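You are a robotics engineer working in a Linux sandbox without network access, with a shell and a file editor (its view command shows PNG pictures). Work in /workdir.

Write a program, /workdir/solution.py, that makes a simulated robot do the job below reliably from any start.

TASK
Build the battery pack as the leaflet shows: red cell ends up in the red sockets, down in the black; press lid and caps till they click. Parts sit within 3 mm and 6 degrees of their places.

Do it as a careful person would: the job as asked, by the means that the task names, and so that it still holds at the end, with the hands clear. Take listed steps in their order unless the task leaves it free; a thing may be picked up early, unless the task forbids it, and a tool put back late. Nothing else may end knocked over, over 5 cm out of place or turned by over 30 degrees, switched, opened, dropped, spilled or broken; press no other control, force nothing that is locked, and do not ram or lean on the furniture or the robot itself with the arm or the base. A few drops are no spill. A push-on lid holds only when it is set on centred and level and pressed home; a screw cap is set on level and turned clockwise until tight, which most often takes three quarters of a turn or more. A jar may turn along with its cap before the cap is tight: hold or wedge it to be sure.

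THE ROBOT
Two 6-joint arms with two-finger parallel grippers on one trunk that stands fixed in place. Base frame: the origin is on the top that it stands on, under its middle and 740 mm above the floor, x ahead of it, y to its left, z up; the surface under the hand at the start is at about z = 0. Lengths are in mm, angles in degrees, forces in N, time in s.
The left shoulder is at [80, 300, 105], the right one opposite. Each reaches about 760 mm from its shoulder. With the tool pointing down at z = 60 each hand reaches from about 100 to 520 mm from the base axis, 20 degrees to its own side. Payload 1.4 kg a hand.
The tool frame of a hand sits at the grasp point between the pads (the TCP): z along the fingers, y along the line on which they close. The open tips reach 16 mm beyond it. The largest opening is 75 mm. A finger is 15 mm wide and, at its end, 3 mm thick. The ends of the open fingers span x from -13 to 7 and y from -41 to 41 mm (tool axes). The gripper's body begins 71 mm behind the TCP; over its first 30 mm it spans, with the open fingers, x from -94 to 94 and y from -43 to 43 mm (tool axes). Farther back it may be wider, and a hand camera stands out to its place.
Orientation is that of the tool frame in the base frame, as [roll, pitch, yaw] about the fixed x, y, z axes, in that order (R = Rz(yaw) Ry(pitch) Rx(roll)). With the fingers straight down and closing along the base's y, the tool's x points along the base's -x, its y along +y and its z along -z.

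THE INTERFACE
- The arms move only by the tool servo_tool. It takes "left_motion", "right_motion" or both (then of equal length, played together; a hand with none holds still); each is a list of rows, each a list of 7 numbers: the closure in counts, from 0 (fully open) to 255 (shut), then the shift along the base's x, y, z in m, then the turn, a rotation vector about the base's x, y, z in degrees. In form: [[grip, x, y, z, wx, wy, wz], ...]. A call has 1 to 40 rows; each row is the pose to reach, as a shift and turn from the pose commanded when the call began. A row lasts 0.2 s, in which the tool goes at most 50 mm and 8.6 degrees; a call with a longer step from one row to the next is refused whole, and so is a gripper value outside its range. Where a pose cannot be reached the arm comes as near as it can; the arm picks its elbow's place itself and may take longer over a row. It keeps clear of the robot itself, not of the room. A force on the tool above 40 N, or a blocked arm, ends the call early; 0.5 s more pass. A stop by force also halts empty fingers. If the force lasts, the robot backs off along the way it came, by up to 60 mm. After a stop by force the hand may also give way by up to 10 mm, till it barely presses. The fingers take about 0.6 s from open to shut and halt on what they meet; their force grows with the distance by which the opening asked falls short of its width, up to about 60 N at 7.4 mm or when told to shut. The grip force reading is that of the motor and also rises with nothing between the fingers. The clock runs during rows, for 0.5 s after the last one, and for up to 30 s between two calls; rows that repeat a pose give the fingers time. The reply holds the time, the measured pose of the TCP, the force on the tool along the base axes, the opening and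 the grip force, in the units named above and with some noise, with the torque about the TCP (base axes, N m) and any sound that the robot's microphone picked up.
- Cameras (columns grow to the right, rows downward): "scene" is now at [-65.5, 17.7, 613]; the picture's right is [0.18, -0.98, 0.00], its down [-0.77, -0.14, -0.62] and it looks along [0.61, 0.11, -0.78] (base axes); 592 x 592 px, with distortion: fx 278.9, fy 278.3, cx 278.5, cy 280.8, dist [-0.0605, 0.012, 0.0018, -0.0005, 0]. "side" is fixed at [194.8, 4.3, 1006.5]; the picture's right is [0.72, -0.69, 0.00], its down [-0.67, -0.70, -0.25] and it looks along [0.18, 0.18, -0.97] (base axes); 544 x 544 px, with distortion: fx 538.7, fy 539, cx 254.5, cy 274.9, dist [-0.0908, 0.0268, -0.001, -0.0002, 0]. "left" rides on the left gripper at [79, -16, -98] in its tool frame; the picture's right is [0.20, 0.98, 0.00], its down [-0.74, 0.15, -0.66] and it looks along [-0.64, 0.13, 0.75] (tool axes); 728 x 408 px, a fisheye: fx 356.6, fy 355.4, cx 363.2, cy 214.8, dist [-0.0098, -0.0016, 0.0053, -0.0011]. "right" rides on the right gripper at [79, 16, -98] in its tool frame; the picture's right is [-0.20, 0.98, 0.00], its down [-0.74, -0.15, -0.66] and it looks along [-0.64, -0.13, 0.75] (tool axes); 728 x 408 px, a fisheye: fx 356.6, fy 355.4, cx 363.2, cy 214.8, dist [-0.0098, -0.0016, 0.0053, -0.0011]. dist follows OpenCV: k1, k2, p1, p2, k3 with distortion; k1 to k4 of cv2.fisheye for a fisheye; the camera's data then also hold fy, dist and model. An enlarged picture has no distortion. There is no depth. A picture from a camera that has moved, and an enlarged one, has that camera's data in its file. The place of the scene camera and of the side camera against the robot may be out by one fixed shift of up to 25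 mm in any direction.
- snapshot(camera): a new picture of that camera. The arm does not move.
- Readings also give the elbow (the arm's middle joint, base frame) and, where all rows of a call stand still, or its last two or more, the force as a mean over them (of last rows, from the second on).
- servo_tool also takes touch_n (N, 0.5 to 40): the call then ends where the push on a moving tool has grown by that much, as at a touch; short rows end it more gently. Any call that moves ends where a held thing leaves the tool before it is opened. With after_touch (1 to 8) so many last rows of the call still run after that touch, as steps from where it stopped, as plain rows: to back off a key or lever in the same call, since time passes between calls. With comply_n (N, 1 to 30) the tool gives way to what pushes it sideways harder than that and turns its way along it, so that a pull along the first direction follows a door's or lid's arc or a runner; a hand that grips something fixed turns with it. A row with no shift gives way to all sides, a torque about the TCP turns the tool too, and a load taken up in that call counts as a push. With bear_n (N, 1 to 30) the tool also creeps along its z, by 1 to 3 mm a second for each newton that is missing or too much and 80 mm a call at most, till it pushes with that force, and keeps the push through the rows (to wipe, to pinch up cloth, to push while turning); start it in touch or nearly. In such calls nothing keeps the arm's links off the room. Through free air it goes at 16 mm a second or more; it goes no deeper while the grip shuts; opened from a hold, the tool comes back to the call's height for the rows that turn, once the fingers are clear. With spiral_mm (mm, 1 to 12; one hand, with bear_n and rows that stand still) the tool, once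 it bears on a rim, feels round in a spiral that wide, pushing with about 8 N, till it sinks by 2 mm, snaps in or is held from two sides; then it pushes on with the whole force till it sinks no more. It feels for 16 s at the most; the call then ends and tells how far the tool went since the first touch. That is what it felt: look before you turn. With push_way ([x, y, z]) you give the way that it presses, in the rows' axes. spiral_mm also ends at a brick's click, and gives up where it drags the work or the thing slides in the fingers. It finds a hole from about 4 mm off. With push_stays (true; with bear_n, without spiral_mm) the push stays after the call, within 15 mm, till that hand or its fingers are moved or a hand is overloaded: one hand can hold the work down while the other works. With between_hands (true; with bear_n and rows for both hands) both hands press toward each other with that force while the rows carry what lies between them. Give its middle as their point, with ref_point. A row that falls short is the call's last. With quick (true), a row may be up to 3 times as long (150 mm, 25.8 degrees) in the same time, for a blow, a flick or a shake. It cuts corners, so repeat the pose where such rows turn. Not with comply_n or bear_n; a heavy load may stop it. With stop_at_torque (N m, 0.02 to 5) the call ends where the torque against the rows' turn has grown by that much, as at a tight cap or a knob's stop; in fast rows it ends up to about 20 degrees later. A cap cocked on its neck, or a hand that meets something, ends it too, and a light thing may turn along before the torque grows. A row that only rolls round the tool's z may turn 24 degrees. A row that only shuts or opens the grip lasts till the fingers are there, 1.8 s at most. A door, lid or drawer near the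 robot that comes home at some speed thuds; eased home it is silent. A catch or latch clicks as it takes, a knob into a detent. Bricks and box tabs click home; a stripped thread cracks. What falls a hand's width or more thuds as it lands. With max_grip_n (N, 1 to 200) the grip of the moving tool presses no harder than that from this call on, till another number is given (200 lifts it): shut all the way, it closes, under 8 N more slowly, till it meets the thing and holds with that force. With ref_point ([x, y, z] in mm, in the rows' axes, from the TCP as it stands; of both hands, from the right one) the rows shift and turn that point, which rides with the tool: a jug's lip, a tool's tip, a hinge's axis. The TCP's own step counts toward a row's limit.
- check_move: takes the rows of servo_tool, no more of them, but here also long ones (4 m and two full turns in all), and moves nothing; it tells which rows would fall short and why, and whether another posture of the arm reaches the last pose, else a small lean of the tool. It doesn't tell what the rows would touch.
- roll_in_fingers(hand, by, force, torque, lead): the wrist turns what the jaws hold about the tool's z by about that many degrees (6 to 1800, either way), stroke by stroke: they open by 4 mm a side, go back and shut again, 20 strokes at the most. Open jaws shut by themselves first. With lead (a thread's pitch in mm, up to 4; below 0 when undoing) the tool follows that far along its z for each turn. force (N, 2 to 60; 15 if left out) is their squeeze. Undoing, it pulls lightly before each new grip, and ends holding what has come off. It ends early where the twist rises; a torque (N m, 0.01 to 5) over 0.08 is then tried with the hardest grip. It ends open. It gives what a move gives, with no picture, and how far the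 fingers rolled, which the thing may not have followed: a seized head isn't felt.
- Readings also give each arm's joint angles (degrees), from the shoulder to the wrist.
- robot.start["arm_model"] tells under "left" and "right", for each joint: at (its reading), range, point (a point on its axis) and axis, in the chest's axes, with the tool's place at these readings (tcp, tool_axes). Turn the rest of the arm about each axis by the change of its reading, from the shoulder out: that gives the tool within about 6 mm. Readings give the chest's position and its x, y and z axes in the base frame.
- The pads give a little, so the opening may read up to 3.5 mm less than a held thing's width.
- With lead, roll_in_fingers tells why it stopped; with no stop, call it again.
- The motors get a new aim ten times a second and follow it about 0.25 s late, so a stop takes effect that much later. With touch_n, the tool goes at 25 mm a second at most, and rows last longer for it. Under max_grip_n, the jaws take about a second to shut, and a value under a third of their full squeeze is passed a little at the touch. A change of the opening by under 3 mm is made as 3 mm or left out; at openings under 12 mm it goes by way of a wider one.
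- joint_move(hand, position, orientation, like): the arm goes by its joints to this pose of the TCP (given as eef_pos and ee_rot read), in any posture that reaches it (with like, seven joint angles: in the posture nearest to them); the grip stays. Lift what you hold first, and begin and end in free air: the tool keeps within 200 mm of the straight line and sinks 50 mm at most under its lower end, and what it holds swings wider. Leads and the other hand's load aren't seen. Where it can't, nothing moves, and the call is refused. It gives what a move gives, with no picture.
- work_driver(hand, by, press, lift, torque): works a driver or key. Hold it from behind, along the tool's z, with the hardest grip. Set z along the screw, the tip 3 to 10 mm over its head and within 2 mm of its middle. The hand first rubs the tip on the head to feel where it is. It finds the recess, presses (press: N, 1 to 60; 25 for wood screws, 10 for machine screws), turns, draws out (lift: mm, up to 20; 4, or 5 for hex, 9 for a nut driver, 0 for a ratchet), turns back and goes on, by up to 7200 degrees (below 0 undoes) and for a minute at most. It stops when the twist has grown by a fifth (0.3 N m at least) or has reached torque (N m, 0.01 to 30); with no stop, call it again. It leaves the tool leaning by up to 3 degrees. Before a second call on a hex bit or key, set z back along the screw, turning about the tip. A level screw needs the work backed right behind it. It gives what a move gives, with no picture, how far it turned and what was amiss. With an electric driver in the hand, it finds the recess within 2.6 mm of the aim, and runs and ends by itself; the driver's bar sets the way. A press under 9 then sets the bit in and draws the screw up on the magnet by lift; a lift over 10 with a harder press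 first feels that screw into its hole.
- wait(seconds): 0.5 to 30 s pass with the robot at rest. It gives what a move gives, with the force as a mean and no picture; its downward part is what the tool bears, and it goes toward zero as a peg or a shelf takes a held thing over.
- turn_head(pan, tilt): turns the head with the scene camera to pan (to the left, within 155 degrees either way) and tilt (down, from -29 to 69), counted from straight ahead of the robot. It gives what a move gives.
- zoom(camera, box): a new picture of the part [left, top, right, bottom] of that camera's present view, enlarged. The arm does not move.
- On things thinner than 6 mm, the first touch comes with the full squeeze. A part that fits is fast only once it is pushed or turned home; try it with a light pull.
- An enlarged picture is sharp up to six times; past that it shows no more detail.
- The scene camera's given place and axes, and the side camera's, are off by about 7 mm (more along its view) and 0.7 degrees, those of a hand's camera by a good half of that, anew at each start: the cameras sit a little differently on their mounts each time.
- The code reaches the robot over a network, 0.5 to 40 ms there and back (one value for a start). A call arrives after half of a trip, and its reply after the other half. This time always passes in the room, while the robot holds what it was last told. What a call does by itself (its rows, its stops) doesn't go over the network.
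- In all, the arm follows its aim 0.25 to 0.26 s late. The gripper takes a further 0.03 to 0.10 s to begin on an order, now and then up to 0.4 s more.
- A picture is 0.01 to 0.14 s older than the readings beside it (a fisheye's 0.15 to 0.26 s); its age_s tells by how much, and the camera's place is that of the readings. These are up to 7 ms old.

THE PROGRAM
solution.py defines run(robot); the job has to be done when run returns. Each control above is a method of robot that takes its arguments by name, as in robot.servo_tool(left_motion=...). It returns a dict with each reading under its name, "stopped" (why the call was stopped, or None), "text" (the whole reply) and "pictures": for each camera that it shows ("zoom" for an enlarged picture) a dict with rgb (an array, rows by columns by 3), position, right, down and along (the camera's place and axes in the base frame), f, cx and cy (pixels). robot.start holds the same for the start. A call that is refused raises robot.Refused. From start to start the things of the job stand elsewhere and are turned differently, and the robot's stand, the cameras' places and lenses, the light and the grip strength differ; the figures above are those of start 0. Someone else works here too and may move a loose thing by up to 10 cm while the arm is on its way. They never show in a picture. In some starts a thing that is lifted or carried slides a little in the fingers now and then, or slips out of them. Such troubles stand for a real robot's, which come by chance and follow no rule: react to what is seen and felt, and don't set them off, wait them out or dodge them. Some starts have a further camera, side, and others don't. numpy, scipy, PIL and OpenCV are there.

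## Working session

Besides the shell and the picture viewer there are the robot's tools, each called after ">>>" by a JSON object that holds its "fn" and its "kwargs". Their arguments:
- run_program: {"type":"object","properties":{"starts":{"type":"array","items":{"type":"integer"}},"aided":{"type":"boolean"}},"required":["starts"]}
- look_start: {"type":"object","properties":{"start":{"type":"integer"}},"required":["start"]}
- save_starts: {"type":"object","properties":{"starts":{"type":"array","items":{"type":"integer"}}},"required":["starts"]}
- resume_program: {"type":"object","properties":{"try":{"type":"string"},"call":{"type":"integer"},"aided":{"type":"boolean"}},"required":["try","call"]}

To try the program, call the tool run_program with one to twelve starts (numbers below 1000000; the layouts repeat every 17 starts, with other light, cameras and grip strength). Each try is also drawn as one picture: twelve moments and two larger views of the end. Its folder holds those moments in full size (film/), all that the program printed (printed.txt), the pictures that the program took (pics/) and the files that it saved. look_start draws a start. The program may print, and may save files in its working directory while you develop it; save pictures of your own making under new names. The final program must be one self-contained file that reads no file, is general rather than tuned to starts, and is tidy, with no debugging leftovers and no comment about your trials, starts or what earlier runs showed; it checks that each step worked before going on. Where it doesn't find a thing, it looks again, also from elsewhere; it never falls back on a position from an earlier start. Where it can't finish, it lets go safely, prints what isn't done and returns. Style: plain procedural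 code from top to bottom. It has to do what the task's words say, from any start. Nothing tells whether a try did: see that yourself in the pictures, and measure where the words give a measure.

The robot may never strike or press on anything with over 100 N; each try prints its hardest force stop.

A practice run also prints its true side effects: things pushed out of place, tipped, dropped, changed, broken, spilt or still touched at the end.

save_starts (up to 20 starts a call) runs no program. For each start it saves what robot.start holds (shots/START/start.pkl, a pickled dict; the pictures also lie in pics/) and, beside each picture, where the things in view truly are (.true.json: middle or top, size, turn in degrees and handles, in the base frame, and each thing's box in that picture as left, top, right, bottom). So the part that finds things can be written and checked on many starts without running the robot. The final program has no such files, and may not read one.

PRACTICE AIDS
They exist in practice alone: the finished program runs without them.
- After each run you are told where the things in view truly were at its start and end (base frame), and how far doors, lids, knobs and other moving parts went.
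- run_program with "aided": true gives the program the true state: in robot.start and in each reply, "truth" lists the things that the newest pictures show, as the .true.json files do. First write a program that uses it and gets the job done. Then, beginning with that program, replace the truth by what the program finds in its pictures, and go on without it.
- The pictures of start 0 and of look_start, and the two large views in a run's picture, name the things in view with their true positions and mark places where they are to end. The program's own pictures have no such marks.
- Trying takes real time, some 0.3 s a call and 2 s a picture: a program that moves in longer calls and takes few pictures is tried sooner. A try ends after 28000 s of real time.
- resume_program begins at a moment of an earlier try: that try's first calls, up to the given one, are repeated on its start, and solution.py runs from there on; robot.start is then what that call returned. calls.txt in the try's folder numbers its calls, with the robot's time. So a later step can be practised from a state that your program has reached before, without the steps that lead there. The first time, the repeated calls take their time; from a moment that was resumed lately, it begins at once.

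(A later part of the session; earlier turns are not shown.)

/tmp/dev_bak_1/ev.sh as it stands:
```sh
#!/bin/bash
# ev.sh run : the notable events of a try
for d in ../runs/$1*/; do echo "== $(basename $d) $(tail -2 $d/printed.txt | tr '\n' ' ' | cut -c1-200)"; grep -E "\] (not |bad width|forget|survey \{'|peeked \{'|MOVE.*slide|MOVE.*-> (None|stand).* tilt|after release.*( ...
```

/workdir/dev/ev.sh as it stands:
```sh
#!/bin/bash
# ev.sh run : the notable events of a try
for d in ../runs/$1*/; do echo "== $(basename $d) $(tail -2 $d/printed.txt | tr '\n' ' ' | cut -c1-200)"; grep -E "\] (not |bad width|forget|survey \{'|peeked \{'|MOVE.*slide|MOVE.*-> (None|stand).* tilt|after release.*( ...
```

```bash
cd /workdir/dev; cat pB_job.py
```

```text
# ---------------------------------------------------------------- taking up, setting down, pressing and shoving

RISES = ((60, 0), (40, 30), (0, 60), (0, 40), (30, 0), (0, 20))
FEELING = ((0, 0), (0, 0), (1.3, 0), (-1.3, 0), (0, 1.3), (0, -1.3), (1.6, 1.6), (-1.6, -1.6), (1.6, -1.6), (-1.6, 1.6))
CLICKING, PRESSES = ("lid",) + CAPS, (12, 20, 28, 36, 45, 55, 66, 78)


def spoken(thing):
    return thing["kind"].replace("_", " ")


def known(*things):
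    return all(named(thing["name"]) is thing for thing in things)


def lift_of(thing):
    """How far a thing has to rise to be free of where it stands."""
    low = apply(place_of(thing), SHAPES[thing["kind"]]["points"])[:, 2].min()
    return 12.0 if low < 2.5 else 30.0 if thing["kind"] == "cell" else 24.0


def workable(hand, T, opening, lift, thing):
    """Whether a planned tool pose still does, now that the places are known better."""
    solids = obstacles(hand, (thing["name"],))
    return np.isfinite(ease(hand, T[None], lift, 0.8) + tightness(hand, T[None], opening, lift, solids, -0.2))[0]


def withdraw(hand):
    """Takes the empty hand back from where it worked."""
    near = tool_of(hand) @ shift(0, 0, -30)
    return glide(hand, near, over(hand, near, jaws_of(hand), ((40, 30),) + RISES), step=20.0)


def approach(hand, thing, tool, opening, lift, short=0.0):
    """Takes the hand, looking again and again, to a tool pose at a thing, or so far short above it.
    Gives that pose as it then stands, or None if the hand did not get there."""
    name, grasp = thing["name"], inv(place_of(thing)) @ tool

    def aim(back):
        return shift(0, 0, short) @ place_of(thing) @ grasp @ shift(0, 0, -back)

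    if abs(jaws_of(hand) - opening) > 1.5:
        set_jaws(hand, opening)
    high, sighted = over(hand, aim(30), opening, RISES), bool(thing["seat"] or thing["failures"])
    if not travel(hand, postures(hand, high)[0]):
        trace("not travelled", name)
        return None
    for back in (None, 30, 16):
        arrived = back is None or (glide(hand, aim(back), step=20.0) and np.linalg.norm(force_on(hand)) < 16)
        sighted |= bool(arrived and look(hand, name)[name])
        if not sighted and known(thing):
            sighted = thing["sure"] = bool(look_from_head(place_of(thing)[:3, 3], 60, name)[name])
        distance, degrees = gap(aim(0), tool) if known(thing) else (np.inf, 0)
        if not (arrived and thing["sure"] and distance < 40 and degrees < 25
                and workable(hand, place_of(thing) @ grasp, opening, lift, thing)):
            trace("not seen or not workable", name, arrived, sighted, distance, degrees, state=True)
            if back:
                glide(hand, high)
            return None
    trace("before touching", name, state=True)
    if settle(hand, aim(16), 0.8) and glide(hand, aim(0), step=5.0, touch_n=20.0):
        return place_of(thing) @ grasp
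    withdraw(hand)
    return None


def take_up(move):
    """Grips a thing and lifts it. Tells whether it is in the hand."""
    hand, thing, grasp, lift = move["hand"], move["thing"], move["grasp"], move["start"]["lift"]
    opening = move["width"] + PICK_PLAY
    thing["T"] = inv(frame_of(thing["on"])) @ move["at"]
    if approach(hand, thing, move["at"] @ grasp, opening, lift) is None:
        return False
    set_jaws(hand, 0)
    if not -4.5 < jaws_of(hand) - move["width"] < 2:
        trace("bad width", jaws_of(hand), move["width"])
        set_jaws(hand, opening)
        withdraw(hand)
        forget(thing)
        look(hand)
        return False
    note_grip(hand, thing, move["width"], grasp)
    return glide(hand, shift(0, 0, lift) @ tool_of(hand), step=10.0) and still_held(hand)


def note_grip(hand, thing, width, grasp):
    """The pads centre and square what they grip, and may shift it a little along themselves."""
    hand_over(thing, hand)
    thing.update(seat=None, width=width)
    H = np.eye(len(BELIEF["cov"]))[BELIEF["rows"][thing["name"]]]
    loosen(thing, variances(0.3, 4, 0.3, 5, 0.7, 5))
    axis = thing["T"][:3, :3] @ grasp[:3, 1]
    middle = apply(thing["T"], apply(grasp, [0, 0, PAD_END]))
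    H = inv(lever(shift(*middle))) @ lever(shift(*thing["T"][:3, 3])) @ H
    info = np.diag([0, 1 / 0.2 ** 2, 0, 1 / 0.5 ** 2, 0, 1 / 0.5 ** 2])
    correct(H, info, info @ np.r_[0, -middle[1], 0, np.degrees(np.cross(axis, EY))])


def let_go(thing):
    """Lowers a held thing by feel alone, where it is if there is room or else onto a free spot, and opens the jaws."""
    hand, opening = thing["on"], min(thing["width"] + 2 * PICK_PLAY, 75)
    points = apply(place_of(thing), SKINS[thing["kind"]]["points"])
    down = shift(0, 0, -points[:, 2].min())
    low = down @ tool_of(hand)
    free = min(distances(apply(down, points)[None], 0.0, obstacles(hand))[0], bench_room(points).min() - 20) > 3
    move = None if free and workable(hand, low, opening, 8, thing) else plan_aside(thing)
    if move:
        aside = move["to"] @ move["grasp"]
        arrived = travel(hand, postures(hand, over(hand, aside, jaws_of(hand), ((0, 70), (0, 40), (0, 20))))[0])
        low = aside if arrived else shift(0, 0, -tool_of(hand)[2, 3]) @ tool_of(hand)
    glide(hand, low, step=5.0, touch_n=18.0)
    forget(thing)
    set_jaws(hand, opening)
    withdraw(hand)


def still_held(hand):
    """Whether the jaws are still as wide as what they took. What has slipped and caught again is put down."""
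    thing = held_by(hand)
    if thing and jaws_of(hand) < thing["width"] - 6:
        print("The %s slipped in the %s hand." % (spoken(thing), hand))
        drive(hand, [], still=6)
        if jaws_of(hand) > 0.5:
            let_go(thing)
        else:
            forget(thing)
    return held_by(hand) is not None


def lower(hand, aim, sink):
    """Lowers the held thing from just over its place. Tells whether it got all the way in."""
    up = max(sink - 6.0, -2.0)
    while True:
        arrived = glide(hand, shift(0, 0, up) @ aim, step=4.0, touch_n=22.0)
        left = tool_of(hand)[2, 3] - aim[2, 3]
        trace("lower", round(up, 1), "left", round(left, 1), force_on(hand))
        if not arrived or up < -5 or (up < 0 and left < 1.5) or left - up > (4 if force_on(hand)[2] > 10 else 6):
            return left < (2.5 if sink else 6.0)
        up = -1.5 if left < sink - 4 and up > 0 else up - 4


def line_up(hand, thing, base, height, aim, thorough):
    """Looks at the held thing and at what it goes on, from a height over its place. Tells whether both are where they should be."""
    things = [t for t in (thing, base) if t]
    names = [t["name"] for t in things]
    if height is not None and not (settle(hand, aim(height)) and still_held(hand)):
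        return False
    loosen(thing, SLIPPED / 250)
    verdicts = look(hand, *names)
    if height is not None and base and known(base) and (thorough or not all(verdicts[name] for name in names)):
        look_from_head(place_of(thing)[:3, 3], 40 + SHAPES[thing["kind"]]["radius"], *names)
    if verdicts[names[0]] is False:
        loosen(thing, SLIPPED)
    return known(*things) and verdicts[names[0]] is not False


def set_down(move):
    """Puts the held thing in its place, lets go and draws back. Tells whether it sits there."""
    hand, goal, thing = move["hand"], move["goal"], move["thing"]
    base, sink, clicks = named(goal.get("base")), goal["sink"], NOW["clicks"]
    local, opening = inv(frame_of(goal.get("base"))) @ move["to"], thing["width"] + goal["play"]

    def aim(up=0.0):
        return shift(0, 0, up) @ frame_of(goal.get("base")) @ local @ inv(thing["T"])

    def ready(height):
        thorough = thing["kind"] not in ("cell", "bridge") or height == sink + 3
        return line_up(hand, thing, base, height, aim, thorough) and workable(hand, aim(), opening, goal["lift"], thing)

    high = over(hand, aim(goal["lift"]), jaws_of(hand), ((0, 40), (0, 25), (25, 10), (0, 12)))
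    if not (travel(hand, postures(hand, high)[0]) and still_held(hand) and ready(None)):
        trace("not ready high", thing["name"], state=True)
        return False
    placed, felt = False, 0
    for x, y in (FEELING if base else FEELING[:2]) if ready(goal["lift"]) else ():
        if not ready(sink + 3) or not settle(hand, shift(x, y, 0) @ aim(sink + 3)):
            break
        trace("before lowering", thing["name"], np.sqrt(np.diag(doubt(thing["name"], goal.get("base"), place_of(thing)))), state=True)
        placed, felt = lower(hand, shift(x, y, 0) @ aim(), sink) and still_held(hand), felt + 1
        if placed or not glide(hand, aim(sink + 3), step=6.0):
            break
        loosen(thing, SLIPPED / 10)
    if not placed:
        trace("not placed", thing["name"], state=True)
        glide(hand, shift(0, 0, goal["lift"]) @ tool_of(hand), high, step=10.0)
        thing.update(failures=thing["failures"] + 2 * (felt > 2), sense=0.0)
        return False
    hand_over(thing, goal.get("base"))
    enlist(thing["name"], variances([0.7] * 3, [1.5] * 3))
    local = local @ inv(move["to"]) @ move["rest"]
    thing.update(T=local, clicked=NOW["clicks"] > clicks)
    drive(hand, [blend(ARMS[hand]["read"], ARMS[hand]["aim"], 0.25)], still=0)
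    set_jaws(hand, opening)
    withdraw(hand)
    return sits(hand, thing, base, local, goal.get("seat"))


def sits(hand, thing, base, local, seat):
    """Checks by eye that a thing that was let go is where it was put, and only then counts its seat as filled."""
    names, middle = [t["name"] for t in (thing, base) if t], place_of(thing)[:3, 3]
    for attempt in range(3 if seat else 1):
        verdict = inspect(thing) if attempt == 2 else (look_from_head(middle, 90, *names) if attempt else look(hand, *names))[names[0]]
        if not known(thing):
            return False
        off = misfit(thing, frame_of(thing["on"]) @ local)
        trace("after release", thing["name"], verdict, round(off, 2), state=True)
        if verdict and off < 0.8:
            break
    if verdict is False:
        forget(thing)
    elif seat and off < 1:
        thing.update(seat=seat, sure=True, T=local if thing["kind"] in CAPS else thing["T"])
    elif seat:
        hand_over(thing, None)
    return thing["seat"] == seat and known(thing)


def press(thing):
    """Presses a seated thing with the shut fingertips, ever harder, till it clicks. Tells whether it did."""
    hand, tool = plan_press(thing) or (None, None)
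    tool = hand and approach(hand, thing, tool, 0.0, 8, 4.0)
    if tool is None:
        return False
    clicks = NOW["clicks"]
    glide(hand, tool, step=2.0)
    for force in PRESSES[:5 + 2 * thing["failures"]]:
        stopped = drive(hand, [bearing(hand, tool, force)], step=4.0)["stopped"]
        trace("pressing", force, force_on(hand), tool_of(hand)[:3, 3] - tool[:3, 3], NOW["clicks"] - clicks, state=True)
        if stopped or NOW["clicks"] > clicks:
            break
    thing["clicked"] = NOW["clicks"] > clicks
    glide(hand, tool, shift(0, 0, 8) @ tool, step=8.0)
    withdraw(hand)
    look(hand, thing["name"], "holder")
    return thing["clicked"]


def shove(move):
    """Slides a thing over the bench, and looks for it anew. Tells whether the hand made the whole stroke."""
    hand, thing, opening, slide = move["hand"], move["thing"], move["opening"], move["slide"]
    tool = approach(hand, thing, move["tool"], opening, 8, 0.0 if opening else 5.0)
    if tool is None:
        return False
    way = [shift(*share * slide) @ tool for share in np.linspace(0, 1, int(np.linalg.norm(slide) / 12) + 1)]
    if opening:
        set_jaws(hand, 0)
        done = glide(hand, *[shift(0, 0, 2) @ T for T in way], way[-1], step=10.0)
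        set_jaws(hand, opening)
    else:
        for T in way:
            done = not drive(hand, [bearing(hand, T, 9.0)], step=6.0, still=0)["stopped"] and tool_of(hand)[2, 3] > T[2, 3] - 5
            trace("dragging", tool_of(hand)[:3, 3] - T[:3, 3], thing["name"], state=True)
            if not done:
                break
        glide(hand, shift(0, 0, max(T[2, 3] - tool_of(hand)[2, 3], 0) + 8) @ tool_of(hand), step=8.0)
    withdraw(hand)
    forget(thing)
    look(hand)
    trace("after shove", thing["name"], state=True)
    return done


# ---------------------------------------------------------------- the job

def unclicked():
    return [thing for thing in THINGS + ASIDE if thing["seat"] and thing["kind"] in CLICKING and not thing["clicked"]]


def in_hand():
    return next((thing for thing in THINGS if thing["on"] in HANDS), None)


def start_at(thing):
    return station(thing["kind"], place_of(thing), lift_of(thing), PICK_PLAY, 2.0 * thing["failures"], thing=thing)


def plan_aside(thing):
    """The move that sets a thing down on a free spot of the bench."""
    for fine in (False, True):
        spots = [stop for stop in stopovers(thing, fine) if "base" not in stop]
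        move = spots and plan(thing["kind"], [start_at(thing)], spots, fine=fine)
        if move:
            return move
    return None


def best_move(things, seats):
    """The best move toward setting one of these things, all of one kind, in one of the places, the far ones first."""
    holder, held, kind = place_of(named("holder")), in_hand(), things[0]["kind"]
    starts = [start_at(thing) for thing in things]
    foot = FOOT[held["on"] if held else min(HANDS, key=lambda hand: np.linalg.norm(FOOT[hand] - holder[:3, 3]))]
    away = np.array([np.linalg.norm((holder @ seat["T"])[:3, 3] - foot) for seat in seats])
    goals = [station(kind, holder @ seat["T"], seat["sink"] + 8, DROP_PLAY, cost, seat=seat["name"], sink=seat["sink"], base="holder")
             for seat, cost in zip(seats, np.minimum((away.max() - away) / 15, 3))]
    move = plan(kind, starts, goals) or plan(kind, starts, goals, fine=True)
    for fine in (False, True):
        if move is None or move["cost"] > (25 if fine else 14):
            move = cheapest([move] + [plan(kind, [start], goals, stopovers(start["thing"], fine), fine) for start in starts])
    if held:
        return move or plan_aside(held)
    stuck = [move["thing"]] * (move["thing"]["failures"] > 2) if move else [thing for thing in things if not plan_aside(thing)]
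    return cheapest(plan_shove(thing) for thing in stuck if lift_of(thing) < 20) or move


def next_move(seats):
    held, kinds = in_hand(), [seat["kind"] for seat in seats]
    if held and (held["failures"] > 2 or held["kind"] not in kinds):
        return plan_aside(held)
    loose = [held] if held else [t for t in THINGS if t["kind"] in kinds and not t["seat"]]
    for kind in dict.fromkeys(t["kind"] for t in sorted(loose, key=lambda t: (t["failures"] > 4, kinds.index(t["kind"])))):
        move = best_move([t for t in loose if t["kind"] == kind], [seat for seat in seats if seat["kind"] == kind])
        if move:
            return move
    return None


def carry_out(move):
    thing = move["thing"]
    trace("MOVE", move["hand"], thing["name"], thing["on"], place_of(thing)[:3, 3], *(("slide", move["slide"], "tilt", round(angle(-EZ, move["tool"][:3, 2]))) if "slide" in move else ("->", move["goal"].get("seat") or move["goal"].get("base"), move["to"][:3, 3], "tilt", round(angle(-EZ, (move["at"] @ move["grasp"])[:3, 2])), round(angle(-EZ, (move["to"] @ move["grasp"])[:3, 2])), "grasp", move["grasp"][:3, 3])))
    worked = shove(move) if "slide" in move else set_down(move) if thing["on"] in HANDS else take_up(move)
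    if not worked and in_hand():
        drive(move["hand"], [], still=4)
        still_held(move["hand"])
    thing["failures"] = 0 if worked else thing["failures"] + 1
    NOW["setbacks"] += not worked


def search():
    scan_round()
    peek_round()


def steps_done():
    filled = [thing["seat"] for thing in THINGS + ASIDE if thing["clicked"] or thing["kind"] not in CLICKING]
    return [step for step in SEATS if all(seat["name"] in filled for seat in step)]


def work():
    """Goes on step by step till all is done and checked, or till nothing has come of many tries."""
    tries, missed, done, checked = 0, sum(map(lacking, KIT)), 0, len(steps_done())
    while tries < 24:
        trace("state", keep=True)
        doubtful, free = [thing for thing in THINGS if not thing["sure"]], not in_hand()
        if not named("holder") or (free and not doubtful and sum(map(lacking, KIT)) > missed):
            search()
            missed, tries = sum(map(lacking, KIT)), tries + 2
        elif free and doubtful:
            make_sure(doubtful[0])
        elif free and len(steps_done()) > checked:
            check_step(steps_done()[-1])
            checked = len(steps_done())
        elif unclicked():
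            thing = unclicked()[0]
            trace("MOVE press", thing["name"])
            thing["failures"] = 0 if press(thing) else thing["failures"] + 1
            if thing["failures"] > 2 and known(thing):
                thing.update(seat=None, failures=0)
        elif open_seats():
            move = next_move(open_seats())
            if move:
                carry_out(move)
            else:
                search()
                tries += 6
        else:
            break
        missed, checked = min(missed, sum(map(lacking, KIT))), min(checked, len(steps_done()))
        filled = sum(bool(thing["seat"]) + thing["clicked"] for thing in THINGS + ASIDE)
        tries, NOW["setbacks"] = (0, 0) if filled > done else (tries + 1, NOW["setbacks"])
        done = max(done, filled)


def finish():
    """Lets go of what is still held, takes the hands away and tells how things stand."""
    if in_hand():
        let_go(in_hand())
    for hand in HANDS:
        park(hand)
    filled = [thing["seat"] for thing in THINGS + ASIDE]
    undone = [seat["name"] for step in SEATS for seat in step if seat["name"] not in filled]
    undone += ["click of the " + spoken(thing) for thing in unclicked()]
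    print("Not done: " + "; ".join(undone) + "." if undone else "The pack is built.")


def run(robot):
    ROBOT.update(robot=robot, head=robot.start["head pan, tilt"])
    begin(robot.start)
    fold_arms()
    find_in(picture("scene"), ["leaflet"], 0.25)
    spread_arms()
    try:
        scan_round()
        get_bearings()
        peek_round()
        work()
    except robot.Refused as refusal:
        print("The robot refused a call:", refusal)
    finish()
```

```bash
cd /workdir/dev; ./ev.sh 026_start106 170 | uniq -f1 -c | tail -70
```

```text
      1 == 026_start106 Not done: lid at (0, 0); red cap at (-107, -18); black cap at (-107, 18). calls 1052 real 2318 clock 1704.0 
      1 [27] survey {'cell': 1}
      1 [50] forget cell 5 [388 528 32]
      1 [455] MOVE left board None [242 164 11] -> None [143 48. 7.] tilt 0 5
      1 [483] MOVE right board None [143 47 7] -> stand [440 31 5] tilt 35 55
```

```bash
cd /workdir/dev; cat tr.sh ev.sh res.sh; cat p9_move.py
```

```text
#!/bin/bash
# tr.sh run from to [grep pattern] [width]
f=$(ls -d ../runs/$1*/ | head -1)trace.txt
awk -v a=$2 -v b=$3 '/^\[/{n=substr($1,2)+0} n>=a && n<=b' $f | grep -E "${4:-.}" | sed -E 's/np.float64//g; s/array//g; s/ +/ /g; s/\[ /[/g; s/ \]/]/g' | cut -c1-${5:-190}
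#!/bin/bash
# ev.sh run : the notable events of a try
for d in ../runs/$1*/; do echo "== $(basename $d) $(tail -2 $d/printed.txt | tr '\n' ' ' | cut -c1-200)"; grep -E "\] (not |bad width|forget|survey \{'|peeked \{'|MOVE.*slide|MOVE.*-> (None|stand).* tilt|after release.*(None|False))|pressing.* 1$|pressing 54|slipped" $d/trace.txt | grep -vE "MOVE (left|right) [a-z_]+( [0-9])? (left|right) " | sed -E 's/np.float64//g; s/array//g; s/ +/ /g; s/\[ /[/g; s/ \]/]/g; s/([0-9])\.[0-9]+/\1/g; s/ grasp.*//; s/not seen or not workable/NSW/' | cut -c1-${2:-110}; done
#!/bin/bash
# [X=exp.py] res.sh [run call] : write the dev solution.py
R=",None"; if [ -n "$1" ]; then R=",('$1',$2)"; fi
if [ -n "$X" ]; then R="$R,'$X'"; fi
cat > /workdir/solution.py <<E
import sys; sys.path.insert(0,'/workdir/dev')
import dl
def run(robot): dl.dev_run(robot$R)
E


# ---------------------------------------------------------------- moving the arms

ROBOT = {}
FOLDED = np.array([0.0, -20.0, 78.0, 75.0, 0.0, 0.0])
GRIP_FORCE = 30.0
GIVE = np.array([0.14, 0.14, 0.14, 3.0, 3.0, 3.0])  # degrees for each N m


def call(control, **arguments):
    reply = getattr(ROBOT["robot"], control)(**arguments)
    if "left_eef_pos" in reply:
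        NOW.update(reply)
        NOW["clicks"] += any(sound in str(reply.get("heard")) for sound in ("snap", "click"))
        for hand in HANDS:
            note_pose(hand, pose_of(hand, reply))
    return reply


def counts(opening):
    return float(np.clip(255 * (1 - opening / 75), 0, 255))


def posture_of(hand):
    return backward(hand, ARMS[hand]["read"])[0]


def servo(hand, rows, options):
    """Plays rows of shifts (mm) and turns. A row that is out of reach counts as a stop, and a stretched arm is drawn in a little."""
    rows = [[ARMS[hand]["grip"], *map(float, row * [1e-3, 1e-3, 1e-3, 1, 1, 1])] for row in rows]
    reply = call("servo_tool", **{hand + "_motion": rows}, **options)
    if "out of reach" not in reply["text"]:
        return reply
    if "stretched" in reply["text"]:
        x, y = 0.006 * unit(FOOT[hand][:2] - ARMS[hand]["read"][:2, 3])
        reply = call("servo_tool", **{hand + "_motion": [[ARMS[hand]["grip"], float(x), float(y), 0, 0, 0, 0]] * 3})
    return dict(reply, stopped="out of reach")


def drive(hand, reads, step=35.0, still=2, **options):
    """Sends a hand through poses, given as they will read. Gives the reply of the last call."""
    arm = ARMS[hand]
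    way = [arm["aim"]]
    for T in reads:
        distance, degrees = gap(way[-1], T)
        n = int(max(distance / step, degrees / 6.5)) + 1
        way += [blend(way[-1], T, (i + 1) / n) for i in range(n)]
    way += [way[-1]] * still
    for first in range(0, len(way) - 1, 25):
        A, part, before = way[first], way[first + 1:first + 26], arm["read"]
        rows = [np.r_[T[:3, 3] - A[:3, 3], rotvec(T[:3, :3] @ A[:3, :3].T)] for T in part]
        reply = servo(hand, rows, options)
        passed = [before] + [T for T in part if not reply["stopped"] and min(gap(T, E)[0] for E in (A, part[-1])) > 3] + [arm["read"]]
        for turned in np.diff(backward(hand, np.array(passed))[0], axis=0):
            arm["lash"] = np.clip(arm["lash"] + np.where(np.abs(turned) > 0.04, turned / 0.15, 0), -1, 1)
        if reply["stopped"]:
            break
    arm["aim"] = arm["read"] if reply["stopped"] else way[-1]
    trace("drive", hand, "rows", len(way) - 1, "off", untwist(arm["read"] @ inv(way[-1]))[3:], arm["read"][:3, 3] - way[-1][:3, 3], "F", force_on(hand), "w", NOW[hand + "_grip_width"], options or "", reply["stopped"] or "", reply.get("heard", ""))
    return reply


def trim(hand):
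    """In free air: takes most of what the tool falls short of its aim as lasting, so that the next move makes up for it."""
    arm = ARMS[hand]
    arm["aim"] = blend(arm["aim"], arm["read"], np.clip(gap(arm["aim"], arm["read"])[0] / 3, 0.5, 0.9))


def force_on(hand):
    return np.array(NOW[hand + "_ft_force"], float)


def glide(hand, *poses, **options):
    """Moves the tool straight through true poses. Tells whether it got to the last without a stop."""
    return not drive(hand, [reading_for(hand, T) for T in poses], **options)["stopped"]


def settle(hand, T, within=0.5):
    """Brings the tool to a true pose and makes up for where it falls short. Tells whether it met nothing."""
    for _ in range(4):
        distance, degrees = gap(tool_of(hand), T)
        if distance < within and degrees < within:
            break
        trim(hand)
        if not glide(hand, T, step=15.0) or np.linalg.norm(force_on(hand)) > 16:
            return False
    return True


def bearing(hand, T, force):
    """The aim at which the soft joints make the fingertips, held up at the true pose T, bear straight down with a force."""
    read = reading_for(hand, T)
    q = backward(hand, read)[0]
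    J, push = joint_axes(hand, q)[0], -force * EZ
    torque = (np.degrees(J[:3]).T @ push + J[3:].T @ np.cross(apply(read, [0, 0, 16]), push)) / 1000
    return forward(hand, q + GIVE * torque)


def set_jaws(hand, opening):
    """Opens the jaws so far, or with 0 shuts them on what is between them."""
    ARMS[hand]["grip"] = counts(opening)
    drive(hand, [], still=5 if opening else 8, max_grip_n=GRIP_FORCE)


def jaws_of(hand):
    return max(NOW[hand + "_grip_width"], 0.0)


def swing_to(hand, way):
    """Moves an arm through postures."""
    length = resampled(way, 2)[1]
    return not drive(hand, forward(hand, resampled(way, int(length / 2.2) + 3)[0][1:]))["stopped"]


def travel(hand, posture):
    """Takes an arm to a posture by a clear way; the other arm is parked first."""
    other = HANDS[1 - HANDS.index(hand)]
    if not ARMS[other]["parked"] and not park(other):
        return False
    ARMS[hand]["parked"] = False
    way = route(hand, posture, jaws_of(hand))
    return way is not None and swing_to(hand, way)


def park(hand):
    if not ARMS[hand]["parked"]:
        way = route(hand, ARMS[hand]["park"], jaws_of(hand))
        ARMS[hand]["parked"] = way is not None and swing_to(hand, way)
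    return ARMS[hand]["parked"]


def fold_arms():
    """Draws both hands up and back, out of the head's view."""
    for hand in HANDS:
        here = posture_of(hand)
        ARMS[hand]["park"] = FOLDED + here * [1, 0, 0, 0, 0, 0]
        ARMS[hand]["parked"] = swing_to(hand, np.array([here, ARMS[hand]["park"]]))


def spread_arms():
    """Parks each arm swung outward, as far as there is room for it."""
    for hand in HANDS:
        here = posture_of(hand)
        for swing in (50, 35, 20):
            goal = FOLDED + [-SIGN[hand] * swing, 0, 0, 0, 0, 0]
            if clearance(hand, np.linspace(here, goal, 12), hand_balls(hand, 75), obstacles(hand))[0].min() > 50:
                ARMS[hand].update(park=goal, parked=swing_to(hand, np.array([here, goal])))
                break


def over(hand, T, opening, rises):
    """The first pose, back along the tool and up from T, that is in reach and has a clear straight way down to T."""
    balls, solids = loaded_balls(hand, opening), obstacles(hand)
    best, most = T, -np.inf
    for back, up in rises:
        high = shift(0, 0, up) @ T @ shift(0, 0, -back)
        Q, room = postures(hand, np.array([blend(T, high, t) for t in (0.25, 0.5, 0.75, 1)]))
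        clear = np.min(clearance(hand, Q, balls, solids, 20.0)[0] - [0, 3, 7, 12])
        if room.min() > 1 and clear > most + 1:
            best, most = high, min(clear, 1)
    return best
```

```bash
cd /workdir/dev; ./tr.sh 026_start106 0 2000 'MOVE|pressing' 150 | sed -n '/lid/,$p' | head -70
```

```text
[557] MOVE left lid None [204.52 256.61 -0.21] -> lid at (0, 0) [417.92 222.24 86.87] tilt 10 10 grasp [1.74 0. 20.35]
[568] MOVE left lid left [207.77 256.97 11.29] -> lid at (0, 0) [417.88 222.23 86.85] tilt 11 10 grasp [2.11 0. 20.24]
[594] MOVE press lid
[605] pressing 12 [2.9 -0.4 10.7] [-0.54 0.37 -1.47] 0
[606] pressing 20 [-2.2 0.1 14.6] [-1.25 0.54 -2.19] 0
[607] pressing 28 [-0.7 0.2 21.3] [-2.38 0.75 -3.59] 0
[608] pressing 36 [0.8 -0.5 22.3] [-3.75 1.23 -6.12] 0
[609] pressing 45 [-0.9 0.2 25.] [-4.06 1.5 -9.54] 0
[612] MOVE press lid
[622] pressing 12 [-2.5 1. 8.6] [-0.16 -0.17 -1.5] 0
[623] pressing 20 [-0.1 0. 15.5] [-1.43 -0.03 -2.33] 0
[624] pressing 28 [-1.2 -0.5 20.4] [-2.84 0.4 -3.95] 0
[625] pressing 36 [0.1 -0.5 21.8] [-3.87 0.49 -7.3] 0
[626] pressing 45 [1.2 -0.6 27.3] [-4.12 1.56 -8.92] 0
[627] pressing 55 [-0.9 0. 33.8] [-4.58 1.9 -10.29] 0
[628] pressing 66 [-3.3 2.6 11.7] [4.6 -3.88 -1.72] 0
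[631] MOVE press lid
[643] pressing 12 [1.5 0. 11.4] [-0.2 -0.02 -1.12] 0
[644] pressing 20 [0.7 -0.5 16.3] [-0.53 -0. -1.78] 0
[645] pressing 28 [-2.6 0.7 20.5] [-1.67 -0.32 -2.78] 0
[646] pressing 36 [-0.2 0.7 23.5] [-3.21 -0.09 -5.44] 0
[647] pressing 45 [1.2 1.3 27.3] [-4.01 0.32 -8.55] 0
[648] pressing 55 [-1.5 1.5 32.] [-4.35 0.48 -9.07] 0
[649] pressing 66 [-4.4 3.3 14.1] [-0.39 -1.18 -1.81] 0
[652] MOVE left lid holder [417.77 222.23 87.61] -> lid at (0, 0) [417.89 222.2 86.83] tilt 10 10 grasp [1.74 0. 17.85]
[666] MOVE left lid left [417.63 226.53 107.99] -> lid at (0, 0) [417.9 222.19 86.83] tilt 8 10 grasp [2.39 0. 18.81]
[687] MOVE press lid
[699] pressing 12 [-2. 0.3 7.6] [-0.18 0.46 -1.37] 0
[700] pressing 20 [1.7 0.6 15.9] [-1.59 0.36 -2.45] 0
[701] pressing 28 [-1.1 1.3 20.2] [-2.09 0.47 -3.34] 0
[702] pressing 36 [-1.3 0.9 21.3] [-3.69 1.02 -7.64] 0
[703] pressing 45 [-0.3 0. 27.1] [-3.98 1.74 -9.6] 0
[706] MOVE press lid
[717] pressing 12 [0.8 0.4 10.5] [-0.81 0.52 -1.44] 0
[718] pressing 20 [-2. 0.1 14.3] [-1.77 0.72 -2.09] 0
[719] pressing 28 [0.2 0.9 20.6] [-3.7 0.98 -4.11] 0
[720] pressing 36 [-1. 0.3 21.4] [-4.42 1.05 -7.3] 0
[721] pressing 45 [2. -0.3 28.7] [-4.69 1.16 -9.17] 0
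[722] pressing 55 [2. 0.2 34.9] [-5.2 1.54 -10.28] 0
[723] pressing 66 [-4.1 1.5 11.] [3.16 -3.47 -1.72] 0
[726] MOVE press lid
[738] pressing 12 [-2.3 0.5 9.9] [-0.14 0.51 -1.] 0
[739] pressing 20 [1. 0.2 18.1] [-0.4 0.65 -1.92] 0
[740] pressing 28 [0.1 -0.3 21.7] [-2.05 0.56 -3.13] 0
[741] pressing 36 [0.5 -0.7 23.6] [-3.31 0.69 -6.03] 0
[742] pressing 45 [2.1 -0.5 28.1] [-3.94 1.11 -8.52] 0
[743] pressing 55 [-1.4 2.9 32.8] [-4.21 1.5 -9.24] 0
[744] pressing 66 [-3.4 2.1 15.4] [-0.03 -0.57 -1.87] 0
[747] MOVE left lid holder [425.74 226.57 87.63] -> lid at (0, 0) [425.69 226.65 86.82] tilt 10 10 grasp [1.74 0. 17.85]
[760] MOVE left lid left [424.98 231.16 106.56] -> lid at (0, 0) [425.7 226.72 86.82] tilt 8 10 grasp [3.18 0. 18.66]
[783] MOVE press lid
[797] pressing 12 [2.2 0.2 11.6] [-1.56 1.08 -1.49] 0
[798] pressing 20 [-0.2 -0.2 17.5] [-2.11 1.24 -2.36] 0
[799] pressing 28 [-1.4 0.1 19.9] [-3.1 1.41 -3.13] 0
[800] pressing 36 [0.9 0.2 22.8] [-4.85 1.55 -7.09] 0
[801] pressing 45 [1.4 -0.4 28.2] [-5.26 2.43 -9.56] 0
[804] MOVE press lid
[816] pressing 12 [2.2 -0.6 10.6] [0.56 0.79 -1.1] 0
[817] pressing 20 [0.7 -0.7 15.4] [-0.8 0.49 -2.17] 0
[818] pressing 28 [-1.5 1.1 20.] [-1.71 0.69 -3.24] 0
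[819] pressing 36 [0.6 0.8 22.7] [-3.12 1.33 -5.74] 0
[820] pressing 45 [-1.3 0. 25.1] [-3.41 1.54 -9.35] 0
[821] pressing 55 [3.5 0.6 33.1] [-4.1 1.94 -10.05] 0
[822] pressing 66 [-3.8 1.1 11.4] [5.55 -3.56 -1.39] 0
[825] MOVE press lid
[838] pressing 12 [3. -0.4 11.] [-0.92 0.47 -1.1] 0
[839] pressing 20 [0.7 -0.7 15.7] [-1.52 0.19 -1.64] 0
[840] pressing 28 [-0.1 0.7 20.9] [-2.27 0.17 -2.93] 0
[841] pressing 36 [1. 0.4 23.5] [-4.34 0.32 -5.26] 0
[842] pressing 45 [-1. 0.9 24.9] [-4.66 0.44 -8.38] 0
```

```bash
cd /workdir/dev; for r in ../runs/02[56]_start*; do b=$(basename $r); echo "== $b"; ./tr.sh $b 0 2000 'MOVE press|pressing' 150 | awk '/MOVE press/{printf "\n %s %s: ", $4,$5} /pressing/{gsub(/[\[\]]/,""); printf "%s:%d(%d)%s ", $3,$6,$9,($10>0?"*":"")}' | head -6; echo; done | grep -v '^$' | cut -c1-150
```

```text
== 025_start69
 lid : 12:13(0) 20:15(-1) 28:20(-3)* 
 red_cap : 12:8(-1) 20:12(-2) 28:18(-4)* 
 black_cap : 12:8(0) 20:15(-2) 28:17(-5) 36:16(-7) 45:22(-8)* 
== 025_start70
 lid : 12:11(0) 20:15(-1) 28:18(-2)* 
 red_cap : 12:8(0) 20:12(-1) 28:15(-3) 36:17(-5)* 
 black_cap : 12:8(-1) 20:12(-2) 28:14(-3)* 
== 025_start71
 lid : 12:9(-1) 20:16(-2) 28:22(-4) 36:22(-6)* 
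 red_cap : 12:9(-1) 20:13(-2) 28:19(-4) 36:21(-6)* 
 black_cap : 12:7(-1) 20:14(-2) 28:19(-4)* 
== 025_start72
 lid : 12:12(-1) 20:16(-2) 28:20(-4)* 
 red_cap : 12:9(-1) 20:15(-3) 28:20(-4) 36:24(-6) 45:28(-8) 55:33(-11) 66:6(-4) 
 red_cap : 12:10(-1) 20:15(-2) 28:20(-3) 36:25(-6)* 
 black_cap : 12:11(-2) 20:15(-4) 28:20(-7)* 
== 025_start74
== 025_start75
 lid : 12:10(-1) 20:16(-2) 28:19(-4)* 
 red_cap : 12:6(-1) 20:13(-2) 28:16(-3)* 
 black_cap : 12:9(-2) 20:14(-2) 28:19(-4)* 
== 025_start76
== 025_start77
 lid : 12:8(0) 20:17(-1) 28:19(-3)* 
 red_cap : 12:10(-1) 20:13(-2) 28:18(-2) 36:21(-5)* 
 black_cap : 12:8(-1) 20:15(-1) 28:16(-3)* 
== 025_start78
 lid : 12:12(0) 20:14(-2) 28:19(-4)* 
 red_cap : 12:8(-2) 20:13(-4) 28:20(-6) 36:23(-10)* 
 black_cap : 12:11(-1) 20:14(-3) 28:20(-5)* 
== 025_start82
 lid : 12:9(0) 20:15(-1) 28:19(-2) 36:23(-5)* 
 red_cap : 12:10(-2) 20:13(-3) 28:19(-4)* 
 black_cap : 12:9(0) 20:13(-2) 28:18(-3)* 
== 025_start83
 lid : 12:11(0)* 
 red_cap : 12:11(0) 20:13(-1) 28:20(-3)* 
 black_cap : 12:8(0) 20:15(-1) 28:21(-2) 36:23(-3)* 
== 025_start84
 lid : 12:8(0) 20:15(-1) 28:20(-2) 36:21(-4)* 
 red_cap : 12:7(-1) 20:13(-2) 28:19(-3) 36:23(-4)* 
 black_cap : 12:9(0) 20:15(-1) 28:20(-3)* 
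== 026_start102
 lid : 12:13(-1) 20:16(-1) 28:21(-2)* 
 red_cap : 12:8(-3) 20:12(-6)* 
 black_cap : 12:6(-2) 20:12(-4) 28:17(-6)* 
== 026_start104
 lid : 12:11(-1) 20:20(-1) 28:20(-3) 36:22(-5) 45:25(-7)* 
 red_cap : 12:9(-2) 20:12(-5) 28:18(-8)* 
 black_cap : 12:7(-1) 20:10(-1) 28:15(-3)* 
== 026_start106
 lid : 12:10(-1) 20:14(-2) 28:21(-3) 36:22(-6) 45:25(-9) 
 lid : 12:8(-1) 20:15(-2) 28:20(-3) 36:21(-7) 45:27(-8) 55:33(-10) 66:11(-1) 
 lid : 12:11(-1) 20:16(-1) 28:20(-2) 36:23(-5) 45:27(-8) 55:32(-9) 66:14(-1) 
 lid : 12:7(-1) 20:15(-2) 28:20(-3) 36:21(-7) 45:27(-9) 
 lid : 12:10(-1) 20:14(-2) 28:20(-4) 36:21(-7) 45:28(-9) 55:34(-10) 66:11(-1) 
== 026_start107
 lid : 12:9(-1) 20:17(-2) 28:21(-3) 36:22(-6)* 
 red_cap : 12:11(-1) 20:16(-2) 28:19(-3)* 
 black_cap : 12:7(-1) 20:14(-2) 28:17(-3)* 
== 026_start108
 lid : 12:8(-1) 20:12(-3)* 
 red_cap : 12:7(-2) 20:11(-3) 28:18(-5)* 
 black_cap : 12:9(-1) 20:14(-2) 28:19(-3) 36:23(-5)* 
== 026_start109
 lid : 12:12(-1) 20:15(-2) 28:19(-4)* 
 red_cap : 12:7(-1) 20:13(-3)* 
 black_cap : 12:10(-1) 20:12(-2) 28:18(-4)* 
== 026_start110
 lid : 12:12(-1) 20:17(-1) 28:21(-3)* 
 red_cap : 12:10(-1) 20:14(-3) 28:18(-4)* 
 black_cap : 12:10(-1) 20:14(-3)* 
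== 026_start112
 lid : 12:11(-1) 20:12(-2)* 
 red_cap : 12:8(-3) 20:14(-4) 28:19(-7)* 
 black_cap : 12:8(-1) 20:14(-3) 28:18(-5)* 
== 026_start113
 lid : 12:10(-1) 20:14(-2) 28:19(-3)* 
 red_cap : 12:12(-1) 20:13(-2) 28:18(-3) 36:17(-6)* 
 black_cap : 12:10(-1) 20:14(-1) 28:17(-3)* 
== 026_start114
 lid : 12:8(-2) 20:15(-4)* 
 red_cap : 12:8(-1) 20:13(-2) 28:17(-4) 36:19(-6) 45:22(-10) 
 red_cap : 12:9(-1) 20:14(-2) 28:20(-3) 36:22(-6)* 
 black_cap : 12:8(-1) 20:14(-3) 28:15(-5)* 
== 026_start115
 lid : 12:11(0) 20:14(-2)* 
 red_cap : 12:8(0) 20:14(-1) 28:18(-4)* 
 black_cap : 12:8(-2) 20:14(-5)* 
== 026_start117
 lid : 12:13(0) 20:13(-1)* 
 red_cap : 12:14(0) 20:19(0) 28:22(-1)* 
 black_cap : 12:10(-1) 20:17(-1)* 
```

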